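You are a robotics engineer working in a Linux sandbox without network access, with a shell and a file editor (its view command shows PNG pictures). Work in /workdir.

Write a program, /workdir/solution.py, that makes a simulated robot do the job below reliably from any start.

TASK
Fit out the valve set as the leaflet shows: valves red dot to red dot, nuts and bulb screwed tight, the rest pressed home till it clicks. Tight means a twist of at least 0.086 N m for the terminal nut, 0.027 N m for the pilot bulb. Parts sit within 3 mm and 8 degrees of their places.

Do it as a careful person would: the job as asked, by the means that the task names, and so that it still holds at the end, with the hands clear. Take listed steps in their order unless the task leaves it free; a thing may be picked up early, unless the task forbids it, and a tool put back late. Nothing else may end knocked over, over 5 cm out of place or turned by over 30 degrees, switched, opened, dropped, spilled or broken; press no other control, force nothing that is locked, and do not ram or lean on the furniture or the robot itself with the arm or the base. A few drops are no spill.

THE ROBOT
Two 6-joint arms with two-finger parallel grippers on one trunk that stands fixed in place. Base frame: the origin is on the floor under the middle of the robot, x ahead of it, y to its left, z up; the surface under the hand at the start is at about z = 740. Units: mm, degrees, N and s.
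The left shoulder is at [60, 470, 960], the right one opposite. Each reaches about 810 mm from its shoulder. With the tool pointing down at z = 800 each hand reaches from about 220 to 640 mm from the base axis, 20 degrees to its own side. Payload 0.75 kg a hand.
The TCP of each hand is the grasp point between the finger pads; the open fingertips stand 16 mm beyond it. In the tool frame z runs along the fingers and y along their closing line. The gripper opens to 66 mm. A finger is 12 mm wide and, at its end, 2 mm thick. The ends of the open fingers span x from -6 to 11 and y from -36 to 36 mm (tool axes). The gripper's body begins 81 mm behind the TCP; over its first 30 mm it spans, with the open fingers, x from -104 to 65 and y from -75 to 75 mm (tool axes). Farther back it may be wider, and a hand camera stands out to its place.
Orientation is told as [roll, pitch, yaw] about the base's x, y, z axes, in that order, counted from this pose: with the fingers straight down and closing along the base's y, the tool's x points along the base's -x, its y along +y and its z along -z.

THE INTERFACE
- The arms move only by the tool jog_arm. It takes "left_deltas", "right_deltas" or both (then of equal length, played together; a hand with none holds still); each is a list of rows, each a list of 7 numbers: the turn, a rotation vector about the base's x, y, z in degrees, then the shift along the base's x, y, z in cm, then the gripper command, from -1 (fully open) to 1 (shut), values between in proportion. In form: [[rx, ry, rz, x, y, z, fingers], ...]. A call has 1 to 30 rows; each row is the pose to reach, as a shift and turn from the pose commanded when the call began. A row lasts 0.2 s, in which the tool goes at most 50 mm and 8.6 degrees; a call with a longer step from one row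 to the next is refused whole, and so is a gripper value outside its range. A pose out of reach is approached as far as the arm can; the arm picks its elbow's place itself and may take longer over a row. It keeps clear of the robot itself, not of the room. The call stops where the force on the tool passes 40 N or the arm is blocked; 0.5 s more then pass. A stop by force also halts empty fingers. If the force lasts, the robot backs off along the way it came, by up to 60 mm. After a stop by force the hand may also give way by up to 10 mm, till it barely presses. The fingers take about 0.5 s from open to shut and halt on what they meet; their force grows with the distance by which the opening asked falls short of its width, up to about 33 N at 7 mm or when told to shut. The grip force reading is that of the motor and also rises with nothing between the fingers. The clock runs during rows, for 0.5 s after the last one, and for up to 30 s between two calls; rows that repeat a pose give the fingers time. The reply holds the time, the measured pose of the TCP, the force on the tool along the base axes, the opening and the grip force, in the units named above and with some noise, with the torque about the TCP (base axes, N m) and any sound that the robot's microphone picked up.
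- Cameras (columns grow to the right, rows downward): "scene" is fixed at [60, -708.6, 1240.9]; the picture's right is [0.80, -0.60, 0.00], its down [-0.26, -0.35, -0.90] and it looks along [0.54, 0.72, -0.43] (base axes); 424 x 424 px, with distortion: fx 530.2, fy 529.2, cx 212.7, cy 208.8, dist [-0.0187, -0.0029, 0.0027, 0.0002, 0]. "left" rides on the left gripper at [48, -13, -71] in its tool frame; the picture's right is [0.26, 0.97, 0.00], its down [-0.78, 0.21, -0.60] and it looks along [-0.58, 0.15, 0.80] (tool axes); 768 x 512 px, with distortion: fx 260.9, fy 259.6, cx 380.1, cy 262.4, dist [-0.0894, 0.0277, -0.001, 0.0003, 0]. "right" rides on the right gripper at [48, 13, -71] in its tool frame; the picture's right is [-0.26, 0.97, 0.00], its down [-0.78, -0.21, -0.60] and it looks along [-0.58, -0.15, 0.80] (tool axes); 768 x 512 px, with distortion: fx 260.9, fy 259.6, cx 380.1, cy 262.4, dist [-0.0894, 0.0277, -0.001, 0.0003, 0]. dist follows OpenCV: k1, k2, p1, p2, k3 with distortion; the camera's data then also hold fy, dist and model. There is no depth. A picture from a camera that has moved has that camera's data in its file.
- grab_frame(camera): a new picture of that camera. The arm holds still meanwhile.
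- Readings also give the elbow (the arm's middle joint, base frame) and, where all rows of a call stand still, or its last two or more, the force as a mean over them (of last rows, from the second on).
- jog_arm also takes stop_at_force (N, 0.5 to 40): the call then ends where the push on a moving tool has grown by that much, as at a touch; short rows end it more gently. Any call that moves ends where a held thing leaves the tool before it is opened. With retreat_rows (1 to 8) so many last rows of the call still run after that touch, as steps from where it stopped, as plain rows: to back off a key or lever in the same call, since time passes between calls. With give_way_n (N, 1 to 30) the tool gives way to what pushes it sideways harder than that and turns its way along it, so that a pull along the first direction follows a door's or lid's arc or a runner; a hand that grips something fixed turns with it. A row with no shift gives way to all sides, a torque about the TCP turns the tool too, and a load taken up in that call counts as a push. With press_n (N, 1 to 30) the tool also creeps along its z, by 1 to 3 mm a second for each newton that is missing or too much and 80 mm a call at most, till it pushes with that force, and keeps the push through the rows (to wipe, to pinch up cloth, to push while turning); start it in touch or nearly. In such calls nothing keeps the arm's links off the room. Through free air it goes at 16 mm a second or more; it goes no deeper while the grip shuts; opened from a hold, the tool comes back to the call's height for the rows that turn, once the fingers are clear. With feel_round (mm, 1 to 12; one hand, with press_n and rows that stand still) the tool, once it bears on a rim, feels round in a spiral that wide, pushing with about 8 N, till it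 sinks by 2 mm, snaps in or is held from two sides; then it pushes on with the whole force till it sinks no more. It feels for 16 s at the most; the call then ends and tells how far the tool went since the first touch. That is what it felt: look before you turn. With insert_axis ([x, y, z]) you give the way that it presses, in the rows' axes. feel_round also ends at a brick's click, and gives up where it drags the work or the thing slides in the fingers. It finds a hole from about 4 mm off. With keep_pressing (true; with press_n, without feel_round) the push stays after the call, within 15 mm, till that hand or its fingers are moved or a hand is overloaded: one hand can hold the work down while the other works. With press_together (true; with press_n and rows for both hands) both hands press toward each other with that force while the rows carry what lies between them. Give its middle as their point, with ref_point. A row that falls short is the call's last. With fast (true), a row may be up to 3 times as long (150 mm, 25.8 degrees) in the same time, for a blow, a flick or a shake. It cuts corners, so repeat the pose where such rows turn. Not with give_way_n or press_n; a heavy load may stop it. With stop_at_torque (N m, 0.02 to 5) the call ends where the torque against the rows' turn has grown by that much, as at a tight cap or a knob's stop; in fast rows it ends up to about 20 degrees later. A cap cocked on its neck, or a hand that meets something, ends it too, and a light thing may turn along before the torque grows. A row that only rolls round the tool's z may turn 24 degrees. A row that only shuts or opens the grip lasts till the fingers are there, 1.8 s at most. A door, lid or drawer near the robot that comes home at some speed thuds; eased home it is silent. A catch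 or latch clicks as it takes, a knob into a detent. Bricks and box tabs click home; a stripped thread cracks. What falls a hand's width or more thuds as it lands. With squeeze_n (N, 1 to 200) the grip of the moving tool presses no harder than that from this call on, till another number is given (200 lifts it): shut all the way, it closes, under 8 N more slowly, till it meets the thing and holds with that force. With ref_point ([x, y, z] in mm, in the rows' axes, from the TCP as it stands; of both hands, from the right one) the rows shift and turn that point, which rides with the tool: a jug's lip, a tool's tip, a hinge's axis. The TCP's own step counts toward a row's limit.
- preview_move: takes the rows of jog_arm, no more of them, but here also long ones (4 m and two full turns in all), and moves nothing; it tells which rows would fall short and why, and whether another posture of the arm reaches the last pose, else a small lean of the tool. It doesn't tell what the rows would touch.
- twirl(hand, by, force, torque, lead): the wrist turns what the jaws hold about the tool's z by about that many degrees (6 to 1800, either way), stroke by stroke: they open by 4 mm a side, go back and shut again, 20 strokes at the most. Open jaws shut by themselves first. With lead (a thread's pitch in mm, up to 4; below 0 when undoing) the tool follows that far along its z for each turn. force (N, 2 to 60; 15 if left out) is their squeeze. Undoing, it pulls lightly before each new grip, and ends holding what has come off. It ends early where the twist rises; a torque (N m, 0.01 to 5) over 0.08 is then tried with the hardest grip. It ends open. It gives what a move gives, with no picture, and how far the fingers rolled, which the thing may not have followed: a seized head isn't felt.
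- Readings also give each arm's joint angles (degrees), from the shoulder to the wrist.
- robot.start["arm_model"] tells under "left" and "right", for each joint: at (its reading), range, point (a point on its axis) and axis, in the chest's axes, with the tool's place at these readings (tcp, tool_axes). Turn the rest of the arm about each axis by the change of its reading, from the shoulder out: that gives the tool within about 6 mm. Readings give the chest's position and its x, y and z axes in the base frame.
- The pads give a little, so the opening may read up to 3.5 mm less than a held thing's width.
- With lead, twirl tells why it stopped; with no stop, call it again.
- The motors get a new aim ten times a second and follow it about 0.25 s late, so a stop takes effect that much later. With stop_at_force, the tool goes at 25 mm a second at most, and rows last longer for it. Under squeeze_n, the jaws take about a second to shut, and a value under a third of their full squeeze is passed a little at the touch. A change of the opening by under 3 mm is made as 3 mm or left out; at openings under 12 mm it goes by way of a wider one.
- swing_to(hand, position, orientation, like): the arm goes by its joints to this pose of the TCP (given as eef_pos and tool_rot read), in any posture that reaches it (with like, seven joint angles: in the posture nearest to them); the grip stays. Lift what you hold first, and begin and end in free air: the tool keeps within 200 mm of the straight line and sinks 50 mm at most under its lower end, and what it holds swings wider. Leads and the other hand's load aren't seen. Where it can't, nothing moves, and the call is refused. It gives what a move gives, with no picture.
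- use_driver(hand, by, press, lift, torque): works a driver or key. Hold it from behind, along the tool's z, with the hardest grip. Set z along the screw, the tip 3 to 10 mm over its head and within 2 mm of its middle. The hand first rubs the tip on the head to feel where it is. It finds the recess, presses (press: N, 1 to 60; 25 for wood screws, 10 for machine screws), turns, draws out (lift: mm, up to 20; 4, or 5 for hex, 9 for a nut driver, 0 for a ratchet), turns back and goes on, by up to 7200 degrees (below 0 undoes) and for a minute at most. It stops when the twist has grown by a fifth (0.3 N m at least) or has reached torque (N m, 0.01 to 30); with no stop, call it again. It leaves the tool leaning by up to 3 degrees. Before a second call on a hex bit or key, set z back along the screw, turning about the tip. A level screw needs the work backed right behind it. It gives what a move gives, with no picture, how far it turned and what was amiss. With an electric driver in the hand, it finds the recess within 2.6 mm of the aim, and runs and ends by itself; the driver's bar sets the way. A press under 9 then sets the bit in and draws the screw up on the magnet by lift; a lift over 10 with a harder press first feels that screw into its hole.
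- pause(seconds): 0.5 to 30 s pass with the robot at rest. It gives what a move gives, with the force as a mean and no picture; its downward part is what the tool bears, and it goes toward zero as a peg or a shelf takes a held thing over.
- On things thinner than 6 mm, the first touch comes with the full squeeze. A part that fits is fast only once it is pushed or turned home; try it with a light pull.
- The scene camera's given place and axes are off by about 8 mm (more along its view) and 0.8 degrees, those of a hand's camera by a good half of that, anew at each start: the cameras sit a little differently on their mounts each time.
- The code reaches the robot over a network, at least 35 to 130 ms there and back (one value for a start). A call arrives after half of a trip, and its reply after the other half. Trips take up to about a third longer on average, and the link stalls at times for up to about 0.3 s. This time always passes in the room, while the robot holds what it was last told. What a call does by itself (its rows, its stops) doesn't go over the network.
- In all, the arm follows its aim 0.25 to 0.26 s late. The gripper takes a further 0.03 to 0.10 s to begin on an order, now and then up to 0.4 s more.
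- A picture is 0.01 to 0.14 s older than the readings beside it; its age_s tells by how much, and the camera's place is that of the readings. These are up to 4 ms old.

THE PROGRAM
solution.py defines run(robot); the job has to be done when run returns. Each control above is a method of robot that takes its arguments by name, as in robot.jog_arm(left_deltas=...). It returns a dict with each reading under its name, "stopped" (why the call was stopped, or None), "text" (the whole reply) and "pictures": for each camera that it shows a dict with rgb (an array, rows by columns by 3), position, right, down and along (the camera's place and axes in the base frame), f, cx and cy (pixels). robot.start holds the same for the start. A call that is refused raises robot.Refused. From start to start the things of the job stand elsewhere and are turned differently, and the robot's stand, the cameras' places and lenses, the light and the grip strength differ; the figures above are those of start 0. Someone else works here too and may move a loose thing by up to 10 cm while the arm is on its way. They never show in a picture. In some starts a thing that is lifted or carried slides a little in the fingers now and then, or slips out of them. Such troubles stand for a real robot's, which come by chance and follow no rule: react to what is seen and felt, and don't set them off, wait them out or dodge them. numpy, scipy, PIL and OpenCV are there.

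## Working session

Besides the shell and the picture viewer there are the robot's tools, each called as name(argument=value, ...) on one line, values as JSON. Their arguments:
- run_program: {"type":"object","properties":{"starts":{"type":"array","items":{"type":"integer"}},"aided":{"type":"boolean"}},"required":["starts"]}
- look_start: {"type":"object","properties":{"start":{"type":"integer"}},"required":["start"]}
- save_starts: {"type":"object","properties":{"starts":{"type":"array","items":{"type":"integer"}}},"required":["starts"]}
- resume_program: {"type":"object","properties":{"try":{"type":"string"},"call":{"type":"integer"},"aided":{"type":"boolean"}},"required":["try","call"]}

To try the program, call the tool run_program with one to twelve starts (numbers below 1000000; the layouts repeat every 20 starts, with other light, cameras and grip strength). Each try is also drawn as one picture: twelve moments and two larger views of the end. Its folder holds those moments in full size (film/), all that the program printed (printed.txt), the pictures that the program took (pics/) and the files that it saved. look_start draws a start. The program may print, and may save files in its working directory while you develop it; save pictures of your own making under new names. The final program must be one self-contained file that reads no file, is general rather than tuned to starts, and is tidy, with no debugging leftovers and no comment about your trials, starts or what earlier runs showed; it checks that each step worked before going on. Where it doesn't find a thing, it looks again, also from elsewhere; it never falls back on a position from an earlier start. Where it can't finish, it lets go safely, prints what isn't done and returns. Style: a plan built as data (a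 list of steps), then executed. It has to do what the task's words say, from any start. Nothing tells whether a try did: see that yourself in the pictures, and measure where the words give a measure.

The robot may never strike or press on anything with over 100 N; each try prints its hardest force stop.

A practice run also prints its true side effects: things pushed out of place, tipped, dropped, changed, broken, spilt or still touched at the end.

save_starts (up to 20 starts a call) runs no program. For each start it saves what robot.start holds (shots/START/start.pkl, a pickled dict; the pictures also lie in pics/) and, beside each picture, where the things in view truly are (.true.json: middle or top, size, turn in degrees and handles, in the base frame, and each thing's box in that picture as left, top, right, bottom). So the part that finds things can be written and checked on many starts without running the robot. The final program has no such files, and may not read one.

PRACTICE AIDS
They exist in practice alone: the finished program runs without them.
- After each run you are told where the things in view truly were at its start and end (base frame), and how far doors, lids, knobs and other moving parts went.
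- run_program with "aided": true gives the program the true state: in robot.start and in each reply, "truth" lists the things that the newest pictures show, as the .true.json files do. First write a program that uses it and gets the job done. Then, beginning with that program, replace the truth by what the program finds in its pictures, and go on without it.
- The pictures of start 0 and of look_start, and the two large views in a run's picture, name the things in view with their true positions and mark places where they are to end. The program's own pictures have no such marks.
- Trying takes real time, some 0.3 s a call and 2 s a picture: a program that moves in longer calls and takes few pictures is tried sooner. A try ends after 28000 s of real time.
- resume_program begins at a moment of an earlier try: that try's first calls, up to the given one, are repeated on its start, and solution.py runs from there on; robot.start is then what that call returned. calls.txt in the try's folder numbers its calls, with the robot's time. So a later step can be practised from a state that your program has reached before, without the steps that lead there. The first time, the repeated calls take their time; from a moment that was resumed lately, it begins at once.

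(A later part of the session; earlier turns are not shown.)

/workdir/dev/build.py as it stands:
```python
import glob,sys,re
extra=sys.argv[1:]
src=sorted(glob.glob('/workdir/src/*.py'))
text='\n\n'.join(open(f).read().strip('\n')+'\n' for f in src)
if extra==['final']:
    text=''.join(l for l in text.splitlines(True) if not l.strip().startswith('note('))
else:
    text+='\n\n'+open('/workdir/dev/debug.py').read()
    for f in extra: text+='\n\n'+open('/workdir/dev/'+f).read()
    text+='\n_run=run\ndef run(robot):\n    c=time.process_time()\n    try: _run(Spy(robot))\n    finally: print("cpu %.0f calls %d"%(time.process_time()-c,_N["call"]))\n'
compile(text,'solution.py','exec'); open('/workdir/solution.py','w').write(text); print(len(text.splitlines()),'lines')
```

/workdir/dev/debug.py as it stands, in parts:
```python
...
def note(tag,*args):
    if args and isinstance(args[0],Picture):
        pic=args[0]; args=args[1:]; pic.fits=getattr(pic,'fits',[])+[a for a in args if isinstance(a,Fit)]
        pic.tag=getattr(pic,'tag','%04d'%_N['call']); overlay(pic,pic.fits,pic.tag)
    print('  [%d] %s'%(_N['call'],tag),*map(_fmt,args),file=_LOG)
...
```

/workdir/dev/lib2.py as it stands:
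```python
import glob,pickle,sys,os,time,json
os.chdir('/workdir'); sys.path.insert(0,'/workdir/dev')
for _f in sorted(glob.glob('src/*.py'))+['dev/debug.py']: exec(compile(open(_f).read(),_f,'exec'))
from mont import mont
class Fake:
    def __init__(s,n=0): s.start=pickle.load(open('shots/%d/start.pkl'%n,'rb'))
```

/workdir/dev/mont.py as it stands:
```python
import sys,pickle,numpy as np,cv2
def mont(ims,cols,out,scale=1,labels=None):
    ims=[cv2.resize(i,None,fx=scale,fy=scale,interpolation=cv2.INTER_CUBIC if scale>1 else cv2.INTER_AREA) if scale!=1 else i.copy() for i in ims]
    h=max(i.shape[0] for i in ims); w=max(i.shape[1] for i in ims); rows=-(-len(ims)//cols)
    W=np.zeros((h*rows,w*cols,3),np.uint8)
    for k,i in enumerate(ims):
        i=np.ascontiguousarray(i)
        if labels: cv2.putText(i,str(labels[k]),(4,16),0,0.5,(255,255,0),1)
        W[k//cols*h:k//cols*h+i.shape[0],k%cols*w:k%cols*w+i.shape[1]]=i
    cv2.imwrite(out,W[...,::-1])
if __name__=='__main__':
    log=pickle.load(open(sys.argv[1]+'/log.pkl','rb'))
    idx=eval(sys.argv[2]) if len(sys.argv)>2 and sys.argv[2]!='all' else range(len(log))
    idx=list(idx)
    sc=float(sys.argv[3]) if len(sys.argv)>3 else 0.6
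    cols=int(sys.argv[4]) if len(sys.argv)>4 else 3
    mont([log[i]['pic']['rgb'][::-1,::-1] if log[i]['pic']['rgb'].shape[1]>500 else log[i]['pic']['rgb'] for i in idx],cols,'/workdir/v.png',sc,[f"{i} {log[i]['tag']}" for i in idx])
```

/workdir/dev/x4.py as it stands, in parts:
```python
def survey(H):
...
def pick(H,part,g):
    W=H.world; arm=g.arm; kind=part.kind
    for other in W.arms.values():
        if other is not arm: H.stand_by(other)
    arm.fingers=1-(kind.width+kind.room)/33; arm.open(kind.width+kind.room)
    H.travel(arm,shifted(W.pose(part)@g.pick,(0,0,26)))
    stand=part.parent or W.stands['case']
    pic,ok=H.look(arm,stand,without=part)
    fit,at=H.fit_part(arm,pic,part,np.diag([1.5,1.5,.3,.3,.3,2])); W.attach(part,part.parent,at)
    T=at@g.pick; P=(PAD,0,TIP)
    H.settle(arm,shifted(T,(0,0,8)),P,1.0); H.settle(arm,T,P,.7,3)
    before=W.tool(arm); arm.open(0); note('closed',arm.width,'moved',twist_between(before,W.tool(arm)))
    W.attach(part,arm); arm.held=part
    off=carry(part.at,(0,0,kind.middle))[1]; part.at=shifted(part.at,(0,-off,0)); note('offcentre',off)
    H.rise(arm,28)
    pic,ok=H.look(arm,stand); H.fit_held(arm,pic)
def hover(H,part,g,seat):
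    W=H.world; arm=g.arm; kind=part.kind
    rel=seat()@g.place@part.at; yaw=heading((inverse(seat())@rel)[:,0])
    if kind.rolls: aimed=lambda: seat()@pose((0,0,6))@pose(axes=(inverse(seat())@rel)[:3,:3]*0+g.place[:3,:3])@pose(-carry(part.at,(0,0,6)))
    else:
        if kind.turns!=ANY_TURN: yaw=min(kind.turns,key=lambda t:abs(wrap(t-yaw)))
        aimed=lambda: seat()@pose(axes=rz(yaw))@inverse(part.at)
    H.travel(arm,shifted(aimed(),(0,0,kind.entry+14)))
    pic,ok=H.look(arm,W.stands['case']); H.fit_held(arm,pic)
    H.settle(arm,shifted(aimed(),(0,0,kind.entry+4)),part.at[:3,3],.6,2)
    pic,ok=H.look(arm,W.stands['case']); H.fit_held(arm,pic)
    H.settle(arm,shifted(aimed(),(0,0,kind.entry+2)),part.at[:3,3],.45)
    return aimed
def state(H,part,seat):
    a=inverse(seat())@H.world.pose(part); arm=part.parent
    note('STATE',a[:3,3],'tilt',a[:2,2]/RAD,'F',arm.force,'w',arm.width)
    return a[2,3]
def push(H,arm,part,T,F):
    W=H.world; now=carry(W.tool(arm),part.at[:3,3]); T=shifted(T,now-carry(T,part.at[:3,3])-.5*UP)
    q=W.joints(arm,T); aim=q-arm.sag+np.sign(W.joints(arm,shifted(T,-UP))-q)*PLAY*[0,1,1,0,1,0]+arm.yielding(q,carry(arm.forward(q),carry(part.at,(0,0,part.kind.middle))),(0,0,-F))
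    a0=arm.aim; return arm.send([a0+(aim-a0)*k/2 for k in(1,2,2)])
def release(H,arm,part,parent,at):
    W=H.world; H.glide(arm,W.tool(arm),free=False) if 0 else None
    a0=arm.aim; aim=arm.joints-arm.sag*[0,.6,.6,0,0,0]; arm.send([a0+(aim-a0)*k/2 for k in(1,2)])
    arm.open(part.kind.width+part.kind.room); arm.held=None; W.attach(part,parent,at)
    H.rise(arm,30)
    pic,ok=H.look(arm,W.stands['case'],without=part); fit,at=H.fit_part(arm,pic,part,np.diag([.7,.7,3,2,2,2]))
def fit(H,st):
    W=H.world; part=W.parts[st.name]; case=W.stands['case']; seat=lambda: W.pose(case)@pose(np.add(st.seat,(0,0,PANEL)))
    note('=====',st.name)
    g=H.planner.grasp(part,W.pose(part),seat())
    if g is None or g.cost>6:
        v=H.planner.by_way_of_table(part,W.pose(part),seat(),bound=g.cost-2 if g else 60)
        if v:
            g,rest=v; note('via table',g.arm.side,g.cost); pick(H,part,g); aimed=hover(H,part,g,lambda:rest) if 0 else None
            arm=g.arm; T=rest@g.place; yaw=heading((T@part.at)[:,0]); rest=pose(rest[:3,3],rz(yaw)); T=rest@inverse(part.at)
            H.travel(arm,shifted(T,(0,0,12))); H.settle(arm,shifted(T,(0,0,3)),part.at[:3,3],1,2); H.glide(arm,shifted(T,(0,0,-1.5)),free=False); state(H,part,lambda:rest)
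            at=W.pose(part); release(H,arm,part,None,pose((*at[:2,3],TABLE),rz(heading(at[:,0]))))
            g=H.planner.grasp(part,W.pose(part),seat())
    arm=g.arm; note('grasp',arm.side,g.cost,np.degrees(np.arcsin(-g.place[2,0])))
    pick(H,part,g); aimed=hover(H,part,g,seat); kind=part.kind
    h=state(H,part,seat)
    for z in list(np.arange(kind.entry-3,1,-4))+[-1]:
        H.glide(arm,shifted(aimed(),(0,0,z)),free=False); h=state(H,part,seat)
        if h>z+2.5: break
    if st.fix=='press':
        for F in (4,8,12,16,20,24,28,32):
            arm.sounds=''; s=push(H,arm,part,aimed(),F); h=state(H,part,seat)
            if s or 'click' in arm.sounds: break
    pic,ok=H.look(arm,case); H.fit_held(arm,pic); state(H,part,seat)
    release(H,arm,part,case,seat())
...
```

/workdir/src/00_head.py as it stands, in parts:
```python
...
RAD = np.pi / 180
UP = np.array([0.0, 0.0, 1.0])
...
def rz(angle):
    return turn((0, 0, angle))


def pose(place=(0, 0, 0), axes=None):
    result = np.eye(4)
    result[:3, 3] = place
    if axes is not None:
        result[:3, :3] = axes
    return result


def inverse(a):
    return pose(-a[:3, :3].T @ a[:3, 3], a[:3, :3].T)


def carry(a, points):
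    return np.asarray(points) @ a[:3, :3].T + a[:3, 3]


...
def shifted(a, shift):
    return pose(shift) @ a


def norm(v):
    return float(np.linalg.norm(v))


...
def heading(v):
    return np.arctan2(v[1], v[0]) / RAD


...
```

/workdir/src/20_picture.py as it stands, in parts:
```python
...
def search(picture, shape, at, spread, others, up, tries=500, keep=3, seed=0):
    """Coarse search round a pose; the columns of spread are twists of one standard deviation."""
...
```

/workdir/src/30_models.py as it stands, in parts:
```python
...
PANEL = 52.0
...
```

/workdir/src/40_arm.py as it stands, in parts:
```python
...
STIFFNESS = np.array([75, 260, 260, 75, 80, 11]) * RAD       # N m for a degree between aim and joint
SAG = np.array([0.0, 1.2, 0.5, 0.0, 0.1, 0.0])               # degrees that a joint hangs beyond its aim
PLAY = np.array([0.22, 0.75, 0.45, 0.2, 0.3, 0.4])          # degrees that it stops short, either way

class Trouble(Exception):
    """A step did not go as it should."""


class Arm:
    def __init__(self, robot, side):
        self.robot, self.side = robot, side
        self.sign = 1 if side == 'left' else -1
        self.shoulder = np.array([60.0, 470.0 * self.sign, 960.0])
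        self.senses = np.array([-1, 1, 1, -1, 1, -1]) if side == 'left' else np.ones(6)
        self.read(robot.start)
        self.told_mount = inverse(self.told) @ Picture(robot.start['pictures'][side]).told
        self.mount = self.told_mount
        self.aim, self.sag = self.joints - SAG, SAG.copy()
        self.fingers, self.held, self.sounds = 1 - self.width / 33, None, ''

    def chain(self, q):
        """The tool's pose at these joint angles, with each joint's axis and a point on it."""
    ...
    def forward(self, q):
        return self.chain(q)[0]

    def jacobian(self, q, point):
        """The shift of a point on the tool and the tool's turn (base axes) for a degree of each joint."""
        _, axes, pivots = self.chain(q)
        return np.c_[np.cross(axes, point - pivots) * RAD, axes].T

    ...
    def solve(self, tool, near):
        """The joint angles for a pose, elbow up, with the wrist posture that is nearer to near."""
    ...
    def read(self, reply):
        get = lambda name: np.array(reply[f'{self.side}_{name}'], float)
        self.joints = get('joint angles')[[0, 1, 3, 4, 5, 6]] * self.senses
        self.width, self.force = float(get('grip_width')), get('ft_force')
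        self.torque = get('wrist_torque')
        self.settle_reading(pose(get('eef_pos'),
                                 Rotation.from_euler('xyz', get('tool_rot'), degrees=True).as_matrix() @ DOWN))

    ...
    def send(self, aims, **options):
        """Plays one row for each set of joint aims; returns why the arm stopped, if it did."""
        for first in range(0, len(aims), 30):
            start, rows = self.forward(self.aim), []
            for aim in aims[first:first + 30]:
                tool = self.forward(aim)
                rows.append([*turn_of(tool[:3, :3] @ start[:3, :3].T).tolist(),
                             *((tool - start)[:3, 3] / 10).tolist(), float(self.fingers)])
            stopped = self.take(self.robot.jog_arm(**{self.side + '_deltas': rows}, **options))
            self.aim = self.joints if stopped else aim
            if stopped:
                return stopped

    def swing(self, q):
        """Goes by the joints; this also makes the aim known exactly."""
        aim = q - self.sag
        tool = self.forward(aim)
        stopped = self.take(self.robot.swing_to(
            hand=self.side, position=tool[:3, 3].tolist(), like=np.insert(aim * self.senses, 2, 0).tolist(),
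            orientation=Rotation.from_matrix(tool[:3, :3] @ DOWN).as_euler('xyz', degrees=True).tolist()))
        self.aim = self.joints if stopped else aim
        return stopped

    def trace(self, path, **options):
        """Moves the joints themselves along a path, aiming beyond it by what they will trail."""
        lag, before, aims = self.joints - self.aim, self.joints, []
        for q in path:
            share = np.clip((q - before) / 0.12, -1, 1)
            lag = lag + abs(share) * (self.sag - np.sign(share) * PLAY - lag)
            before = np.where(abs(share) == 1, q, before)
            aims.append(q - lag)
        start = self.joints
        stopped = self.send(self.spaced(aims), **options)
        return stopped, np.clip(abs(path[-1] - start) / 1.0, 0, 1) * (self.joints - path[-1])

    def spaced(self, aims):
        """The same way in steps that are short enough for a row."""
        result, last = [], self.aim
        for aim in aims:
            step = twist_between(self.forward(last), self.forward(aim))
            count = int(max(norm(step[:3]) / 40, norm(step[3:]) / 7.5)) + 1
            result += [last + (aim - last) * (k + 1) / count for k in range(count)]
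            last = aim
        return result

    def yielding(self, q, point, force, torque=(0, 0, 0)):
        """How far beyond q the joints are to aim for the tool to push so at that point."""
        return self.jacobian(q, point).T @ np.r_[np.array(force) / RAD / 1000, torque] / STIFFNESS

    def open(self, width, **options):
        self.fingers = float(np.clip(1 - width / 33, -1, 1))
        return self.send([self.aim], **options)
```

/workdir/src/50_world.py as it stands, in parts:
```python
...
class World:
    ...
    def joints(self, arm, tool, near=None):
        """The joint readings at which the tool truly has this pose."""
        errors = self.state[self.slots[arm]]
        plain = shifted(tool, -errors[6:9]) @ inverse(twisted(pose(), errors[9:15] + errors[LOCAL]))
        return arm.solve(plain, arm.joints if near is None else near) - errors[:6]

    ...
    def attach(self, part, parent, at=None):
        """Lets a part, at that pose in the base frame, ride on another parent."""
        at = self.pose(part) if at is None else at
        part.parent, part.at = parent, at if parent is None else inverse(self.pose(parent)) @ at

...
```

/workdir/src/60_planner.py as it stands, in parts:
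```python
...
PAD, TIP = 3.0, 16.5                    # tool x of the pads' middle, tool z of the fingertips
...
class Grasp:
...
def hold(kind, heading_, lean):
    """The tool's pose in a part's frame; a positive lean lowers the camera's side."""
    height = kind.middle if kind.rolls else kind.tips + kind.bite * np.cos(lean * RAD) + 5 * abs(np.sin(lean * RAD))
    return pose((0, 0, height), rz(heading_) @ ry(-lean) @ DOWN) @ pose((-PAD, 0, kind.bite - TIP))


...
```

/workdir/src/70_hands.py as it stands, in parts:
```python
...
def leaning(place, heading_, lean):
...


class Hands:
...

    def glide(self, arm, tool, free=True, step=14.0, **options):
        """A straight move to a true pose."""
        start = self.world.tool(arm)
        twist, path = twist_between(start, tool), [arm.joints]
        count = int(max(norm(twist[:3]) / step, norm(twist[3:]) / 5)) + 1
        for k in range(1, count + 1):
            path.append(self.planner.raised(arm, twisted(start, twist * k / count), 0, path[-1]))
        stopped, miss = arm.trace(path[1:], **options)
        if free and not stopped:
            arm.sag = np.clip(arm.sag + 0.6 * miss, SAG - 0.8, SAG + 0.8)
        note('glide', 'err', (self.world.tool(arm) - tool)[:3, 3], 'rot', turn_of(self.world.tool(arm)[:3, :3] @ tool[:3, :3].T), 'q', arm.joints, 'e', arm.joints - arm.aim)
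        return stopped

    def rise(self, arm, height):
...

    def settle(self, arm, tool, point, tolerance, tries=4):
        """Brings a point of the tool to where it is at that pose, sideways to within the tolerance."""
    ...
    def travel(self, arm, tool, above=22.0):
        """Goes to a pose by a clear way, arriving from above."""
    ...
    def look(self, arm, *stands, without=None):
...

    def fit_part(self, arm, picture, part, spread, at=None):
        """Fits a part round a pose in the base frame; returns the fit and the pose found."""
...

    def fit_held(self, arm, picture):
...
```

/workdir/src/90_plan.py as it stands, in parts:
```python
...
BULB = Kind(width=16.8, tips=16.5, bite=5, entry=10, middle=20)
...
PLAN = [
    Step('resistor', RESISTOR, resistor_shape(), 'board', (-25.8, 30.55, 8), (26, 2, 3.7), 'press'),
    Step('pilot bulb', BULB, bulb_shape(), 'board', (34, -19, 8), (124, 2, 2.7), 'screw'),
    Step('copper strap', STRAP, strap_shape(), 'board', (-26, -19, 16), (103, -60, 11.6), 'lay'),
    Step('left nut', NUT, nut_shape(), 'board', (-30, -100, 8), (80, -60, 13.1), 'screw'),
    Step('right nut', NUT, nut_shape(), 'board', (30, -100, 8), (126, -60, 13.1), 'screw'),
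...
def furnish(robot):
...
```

```bash
cd /workdir; cat > dev/t16.py <<'E'
from lib2 import *
import re
A=Arm(Fake(),'right'); rows=[]
for run in sys.argv[1:]:
    prev={}; side=None
    for l in open('runs/%s/log.txt'%run):
        m=re.match(r'(\d+) (\w+) ([lr])(\d*) .*F \[(.*?)\]',l)
        if m:
            side=m[3]; F=np.array(eval(m[5])); n=int(m[4] or 0); cur=int(m[1]); continue
        m=re.search(r'glide.* q \[(.*?)\] e \[(.*?)\]',l)
        if m:
            q=np.array(m[1].split(),float); e=np.array(m[2].split(),float)
            if side in prev and abs(F[2])<3.3: rows.append((q,e,q-prev[side][0] if prev[side][1]>=cur-2 else None,n))
            prev[side]=(q,cur)
rows=[r for r in rows if r[2] is not None and abs(r[2]).max()<15]
for j in range(6):
    X=[];y=[]
    for q,e,d,n in rows:
        if abs(d[j])>.4:
            T,ax,pv=A.chain(q); com=T[:3,3]-100*T[:3,2]; lev=-A.jacobian(q,com)[2,j]/RAD/500
            X.append([1,-np.sign(d[j]),lev,-np.sign(d[j])*abs(lev),-np.sign(d[j])*(abs(d[j])>2)]); y.append(e[j])
    X=np.array(X);y=np.array(y); c=np.linalg.solve(X.T@X+np.diag([0,0,.1,.1,.1]),X.T@y); c2=np.linalg.lstsq(X[:,:2],y,rcond=None)[0]
    print(j+1,len(y),'sag,play,lev,play*lev,big',c,'rms %.2f'%np.std(X@c-y),'simple',c2,'%.2f'%np.std(X[:,:2]@c2-y),'lev',X[:,2].min().round(2),X[:,2].max().round(2))
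E
cd dev; python t16.py 010_start14
```

```text
Traceback (most recent call last):
  File "/workdir/dev/t16.py", line 22, in <module>
    X=np.array(X);y=np.array(y); c=np.linalg.solve(X.T@X+np.diag([0,0,.1,.1,.1]),X.T@y); c2=np.linalg.lstsq(X[:,:2],y,rcond=None)[0]
                                   ~~~~~~~~~~~~~~~^^^^^^^^^^^^^^^^^^^^^^^^^^^^^^^^^^^^^
ValueError: solve: Input operand 1 does not have enough dimensions (has 0, gufunc core with signature (m,m),(m,n)->(m,n) requires 2)
```

```bash
cd /workdir; sed -i 's/    X=np.array(X);y=np.array(y); c=/    if len(y)<6: continue\n    X=np.array(X);y=np.array(y); c=/; s/abs(d\[j\])>.4/abs(d[j])>.3/' dev/t16.py; cd dev; python t16.py 010_start14
```

```text
2 46 sag,play,lev,play*lev,big [0.03 0.32 1.19 0.45 0.04] rms 0.16 simple [1.25 0.77] 0.21 lev 0.78 1.23
3 54 sag,play,lev,play*lev,big [ 0.63  0.09 -0.1   0.32  0.33] rms 0.27 simple [0.6  0.32] 0.29 lev 0.47 0.68
4 31 sag,play,lev,play*lev,big [ 0.05  0.03  0.13 -0.04  0.1 ] rms 0.23 simple [0.06 0.04] 0.23 lev -0.03 0.07
5 77 sag,play,lev,play*lev,big [-0.01  0.1   0.78  0.02 -0.06] rms 0.24 simple [0.03 0.08] 0.25 lev -0.01 0.08
6 39 sag,play,lev,play*lev,big [-0.02  0.21 -0.   -0.   -0.01] rms 0.24 simple [-0.02  0.21] 0.24 lev -0.0 0.0
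```

```bash
cd /workdir; python - <<'E'
s=open('src/40_arm.py').read()
a=s.index("SAG = np.array"); b=s.index("class Trouble")
s=s[:a].rstrip('\n')+"\n\n\n"+s[b:]
s=s.replace("self.aim, self.sag = self.joints - SAG, SAG.copy()","self.aim = self.joints")
s=s.replace("aim = q - self.sag\n","aim = q - self.lag(q, np.sign(q - self.joints) * (abs(q - self.joints) > 2))\n")
a=s.index("    def trace("); b=s.index("    def spaced")
s=s[:a]+'''    def lag(self, q, way):
        """Where the joints come to rest, counted from their aim, after moving that way (-1, 0 or 1)."""
        tool = self.forward(q)
        lever = norm((carry(tool, (0, 0, -100)) - self.shoulder)[:2]) / 500
        sag = np.array([0, 1.22 * lever, 0.57, 0, 0.03, 0])
        return sag - way * np.array([0.27, 0.32 + 0.45 * lever, 0.33, 0.08, 0.08, 0.22])

    def trace(self, path, **options):
        """Moves the joints themselves along a path, aiming beyond it by what they will trail."""
        ends = [self.lag(self.joints, way) for way in (1, -1)]
        way = np.clip((ends[1] + ends[0] - 2 * (self.joints - self.aim)) / (ends[1] - ends[0]), -1, 1)
        before, aims = self.joints, []
        for q in path:
            share = np.clip((q - before) / 0.15, -1, 1)
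            way = way + abs(share) * (np.sign(share) - way)
            before = np.where(abs(share) == 1, q, before)
            aims.append(q - self.lag(q, way))
        return self.send(self.spaced(aims) + aims[-1:] * 2, **options)

'''+s[b:]
open('src/40_arm.py','w').write(s)
s=open('src/70_hands.py').read()
s=s.replace("tool, free=True, step","tool, step").replace('''        stopped, miss = arm.trace(path[1:], **options)
        if free and not stopped:
            arm.sag = np.clip(arm.sag + 0.6 * miss, SAG - 0.8, SAG + 0.8)
''','''        stopped = arm.trace(path[1:], **options)
''')
open('src/70_hands.py','w').write(s)
s=open('dev/x4.py').read()
s=s.replace(",free=False","").replace("q-arm.sag+np.sign(W.joints(arm,shifted(T,-UP))-q)*PLAY*[0,1,1,0,1,0]","q-arm.lag(q,np.sign(W.joints(arm,shifted(T,-UP))-q)*[0,1,0,0,0,0])").replace("arm.joints-arm.sag*[0,.6,.6,0,0,0]","arm.joints-arm.lag(arm.joints,0)")
s=s.replace("now-carry(T,part.at[:3,3])-.5*UP","((now-carry(T,part.at[:3,3]))[2]-.5)*UP")
s=s.replace("H.settle(arm,T,P,.7,3)","H.settle(arm,T,P,1.0,2)").replace("H.settle(arm,shifted(T,(0,0,8)),P,1.0)","H.glide(arm,shifted(T,(0,0,8)))")
s=s.replace("H.settle(arm,shifted(aimed(),(0,0,kind.entry+4)),part.at[:3,3],.6,2)","H.glide(arm,shifted(aimed(),(0,0,kind.entry+6)))").replace("part.at[:3,3],.45)","part.at[:3,3],.8,2)")
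s=s.replace("arm.open(0);","arm.open(0,squeeze_n=10 if part.kind is BULB else 200);")
s=s.replace("if s or 'click' in arm.sounds: break","if s or 'snap' in arm.sounds: break")
open('dev/x4.py','w').write(s)
E
cat > dev/x5.py <<'E'
def top_press(H,arm,part,T,top,gap):
    W=H.world; lean=np.degrees(np.arcsin(-T[2,0])); P=np.array([PAD+4.9*np.clip(lean/8,-1,1),0,TIP])
    T=shifted(T,top-carry(T,P)); arm.open(gap)
    H.glide(arm,shifted(T,(0,0,6))); H.glide(arm,shifted(T,(0,0,2))); H.glide(arm,shifted(T,(0,0,-2)))
    for F in(8,16,24,28,32,36,40,46):
        now=carry(W.tool(arm),P); note('top',now-top,arm.force); q=W.joints(arm,shifted(T,((now-top)[2]-.5)*UP))
        aim=q-arm.lag(q,np.array([0,1,0,0,0,0]))+arm.yielding(q,carry(arm.forward(q),P),(0,0,-F)); a0=arm.aim; arm.sounds=''
        if arm.send([a0+(aim-a0)*k/2 for k in(1,2,2)]) or 'snap' in arm.sounds: break
    note('top',carry(W.tool(arm),P)-top,arm.force)
    H.rise(arm,30); pic,ok=H.look(arm,W.stands['case'],without=part); H.fit_part(arm,pic,part,np.diag([.7,.7,3,2,2,2]))
def screw(H,st,n,squeeze,torque,half):
    W=H.world; part=W.parts[st.name]; case=W.stands['case']; seat=lambda: W.pose(case)@pose(np.add(st.seat,(0,0,PANEL))); kind=part.kind
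    note('=====',st.name); arm=W.arms['right']
    g=Grasp(0,arm,hold(kind,90,0),hold(kind,(90 if kind is BULB else 0)+half,0)); pick(H,part,g)
    if kind is BULB:
        L=W.arms['left']; H.travel(arm,leaning((380,-40,900),40,0),0); H.travel(L,leaning((380,20,890),-90,45),0); W.look(L); H.travel(L,leaning((330,330,990),0,0),0)
    aimed=hover(H,part,g,seat); h=state(H,part,seat)
    for z in list(np.arange(kind.entry-3,-8,-3)):
        H.glide(arm,shifted(aimed(),(0,0,z))); h=state(H,part,seat)
        if h>z+2: break
    pic,ok=H.look(arm,case); H.fit_held(arm,pic); h=state(H,part,seat)
    base=aimed(); rel=part.at
    def aim_at(angle,z,F):
        S=seat(); T=pose(S[:3,3])@pose((0,0,z),rz(-angle))@pose(-S[:3,3])@base; q=W.joints(arm,T)
        return q-arm.lag(q,np.array([0,1,0,0,0,0]))+arm.yielding(q,arm.forward(q)[:3,3],(0,0,-F))
    for k in range(n):
        arm.fingers=1; arm.send([arm.aim],squeeze_n=squeeze)
        s=arm.send([aim_at(a,h,3) for a in np.linspace(0,2*half,14)]+[aim_at(2*half,h,3)],stop_at_torque=torque)
        note('stroke',k,'tz',arm.torque[2],'e6',(arm.joints-arm.aim)[5],'q6',arm.joints[5],s); state(H,part,seat)
        at=W.pose(part); arm.open(kind.width+7); arm.held=None; W.attach(part,case,shifted(seat(),(0,0,h)))
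        a=2*half if not s else -heading((inverse(base)@W.tool(arm))[:,0])*-1
        arm.send([aim_at(a,h,0) for a in np.linspace(a,0,14)]+[aim_at(0,h,0)])
        if k%2==1 or s:
            pic,ok=H.look(arm,case,without=part); f,at=H.fit_part(arm,pic,part,np.diag([.3,.3,2,1,1,.1])); h=(inverse(seat())@at)[2,3]; note('HEIGHT',h)
        part.parent=arm; part.at=rel; arm.held=part
        if s and k>1: break
    arm.held=None; W.attach(part,case,shifted(seat(),(0,0,h))); H.rise(arm,40)
def run(robot):
    H=Hands(furnish(robot)); survey(H); W=H.world; R=W.arms['right']
    fit(H,PLAN[0]); part=W.parts['resistor']; top_press(H,R,part,W.tool(R),carry(W.pose(part),(-1,0,14)),20)
    screw(H,PLAN[1],20,10,.05,45)
    fit(H,PLAN[2]); screw(H,PLAN[3],30,20,.12,40)
E
python dev/build.py x4.py x5.py
```

```text
1473 lines
```

run_program(starts=[14])

```text
start 14: the program ran to its end; ended at 373 s after 233 calls; force stops 1, the hardest at 43 N; side effects: none; picture: runs/012_start14/film.png
truly, at the start (base frame, mm): valve set case middle [495.0, 4.0, 777.0], turned -91.0 degrees; copper strap middle [500.0, -240.0, 760.0], turned -94.0 degrees; silvered valve middle [462.0, 229.0, 791.0], turned -93.0 degrees; silvered valve middle [590.0, 223.0, 791.0], turned -93.0 degrees; silvered valve middle [398.0, 232.0, 791.0], turned -93.0 degrees; blue valve middle [526.0, 226.0, 791.0], turned -93.0 degrees; red coil middle [572.0, 282.0, 787.0], turned -93.0 degrees; green coil middle [422.0, 289.0, 787.0], turned -93.0 degrees; yellow coil middle [497.0, 286.0, 787.0], turned -93.0 degrees; plug-in condenser middle [546.0, -301.0, 773.0], turned -94.0 degrees; resistor cartridge middle [549.0, -243.0, 754.0], turned -94.0 degrees; tuning wheel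 middle [614.0, -243.0, 758.0], turned -94.0 degrees; tuning wheel middle [610.0, -303.0, 758.0], turned -94.0 degrees; small knob middle [460.0, -233.0, 756.0], turned -94.0 degrees; small knob middle [456.0, -293.0, 756.0], turned -94.0 degrees; terminal nut middle [419.0, -230.0, 753.0], turned -94.0 degrees
truly, at the end (base frame, mm): valve set case middle [493.0, 3.0, 777.0], turned -92.0 degrees; copper strap middle [429.0, -99.0, 809.0], turned -92.0 degrees; silvered valve middle [462.0, 229.0, 791.0], turned -93.0 degrees; silvered valve middle [398.0, 232.0, 791.0], turned -93.0 degrees; blue valve middle [526.0, 226.0, 791.0], turned -93.0 degrees; red coil middle [572.0, 282.0, 787.0], turned -93.0 degrees; green coil middle [422.0, 289.0, 787.0], turned -93.0 degrees; yellow coil middle [497.0, 286.0, 787.0], turned -93.0 degrees; plug-in condenser middle [544.0, -302.0, 773.0], turned -94.0 degrees; resistor cartridge middle [494.0, -24.0, 802.0], turned -92.0 degrees; tuning wheel middle [612.0, -245.0, 758.0], turned -94.0 degrees; tuning wheel middle [608.0, -305.0, 758.0], turned -94.0 degrees; small knob middle [459.0, -234.0, 756.0], turned -94.0 degrees; small knob middle [454.0, -294.0, 756.0], turned -94.0 degrees; terminal nut middle [430.0, -75.0, 816.0], turned 2.0 degrees; terminal nut middle [413.0, -291.0, 753.0], turned -94.0 degrees
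cpu 12 calls 233
```

```bash
cd /workdir; ls; ls src dev runs; wc -l src/*.py; cat dev/brief.sh; cat dev/build.py
```

```text
dev
m1.png
m2.png
pics
runs
shots
solution.py
src
start0
top.log
v.png
v2.png
v_007.png
v_016.png
dev:
ba.py
board1.pkl
brief.sh
build.py
case1.pkl
case2.pkl
case3.pkl
debug.py
err1.pkl
geo.py
jaw1.pkl
jaw2.pkl
kin.py
kin0.py
lib.py
lib2.py
models.py
mont.py
ov.py
plot.py
rack1.pkl
rect.py
t1.py
t10.py
t11.py
t12.py
t13.py
t14.py
t15.py
t16.py
t2.py
t3.py
t4.py
t5.py
t6.py
t7.py
t8.py
t9.py
x1.py
x2.py
x3.py
x4.py
x4a.py
x5.py
x_base.py

runs:
002_start6
003_start0
004_start0
005_start14
006_start14
007_start114
007_start14
007_start34
007_start54
007_start74
007_start94
008_start0
008_start14
008_start2
009_start14
010_start14
011_start14
012_start14

src:
00_head.py
10_shape.py
20_picture.py
30_models.py
40_arm.py
50_world.py
60_planner.py
70_hands.py
90_plan.py
   99 src/00_head.py
  209 src/10_shape.py
  215 src/20_picture.py
  160 src/30_models.py
  141 src/40_arm.py
  187 src/50_world.py
  154 src/60_planner.py
   67 src/70_hands.py
   55 src/90_plan.py
 1287 total
#!/bin/bash
# brief.sh run [from] [to]: the log without routine lines
grep -v -E "glide|track|^[0-9]+ (jog_a|swing).* w [0-9.]+ [0-9.-]+ +(\['stops so far[^']*'\])?$" /workdir/runs/$1/log.txt | sed -e "s/'stops so far[^']*'//; s/  */ /g" | cut -c1-${2:-200}
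import glob,sys,re
extra=sys.argv[1:]
src=sorted(glob.glob('/workdir/src/*.py'))
text='\n\n'.join(open(f).read().strip('\n')+'\n' for f in src)
if extra==['final']:
    text=''.join(l for l in text.splitlines(True) if not l.strip().startswith('note('))
else:
    text+='\n\n'+open('/workdir/dev/debug.py').read()
    for f in extra: text+='\n\n'+open('/workdir/dev/'+f).read()
    text+='\n_run=run\ndef run(robot):\n    c=time.process_time()\n    try: _run(Spy(robot))\n    finally: print("cpu %.0f calls %d"%(time.process_time()-c,_N["call"]))\n'
compile(text,'solution.py','exec'); open('/workdir/solution.py','w').write(text); print(len(text.splitlines()),'lines')
```

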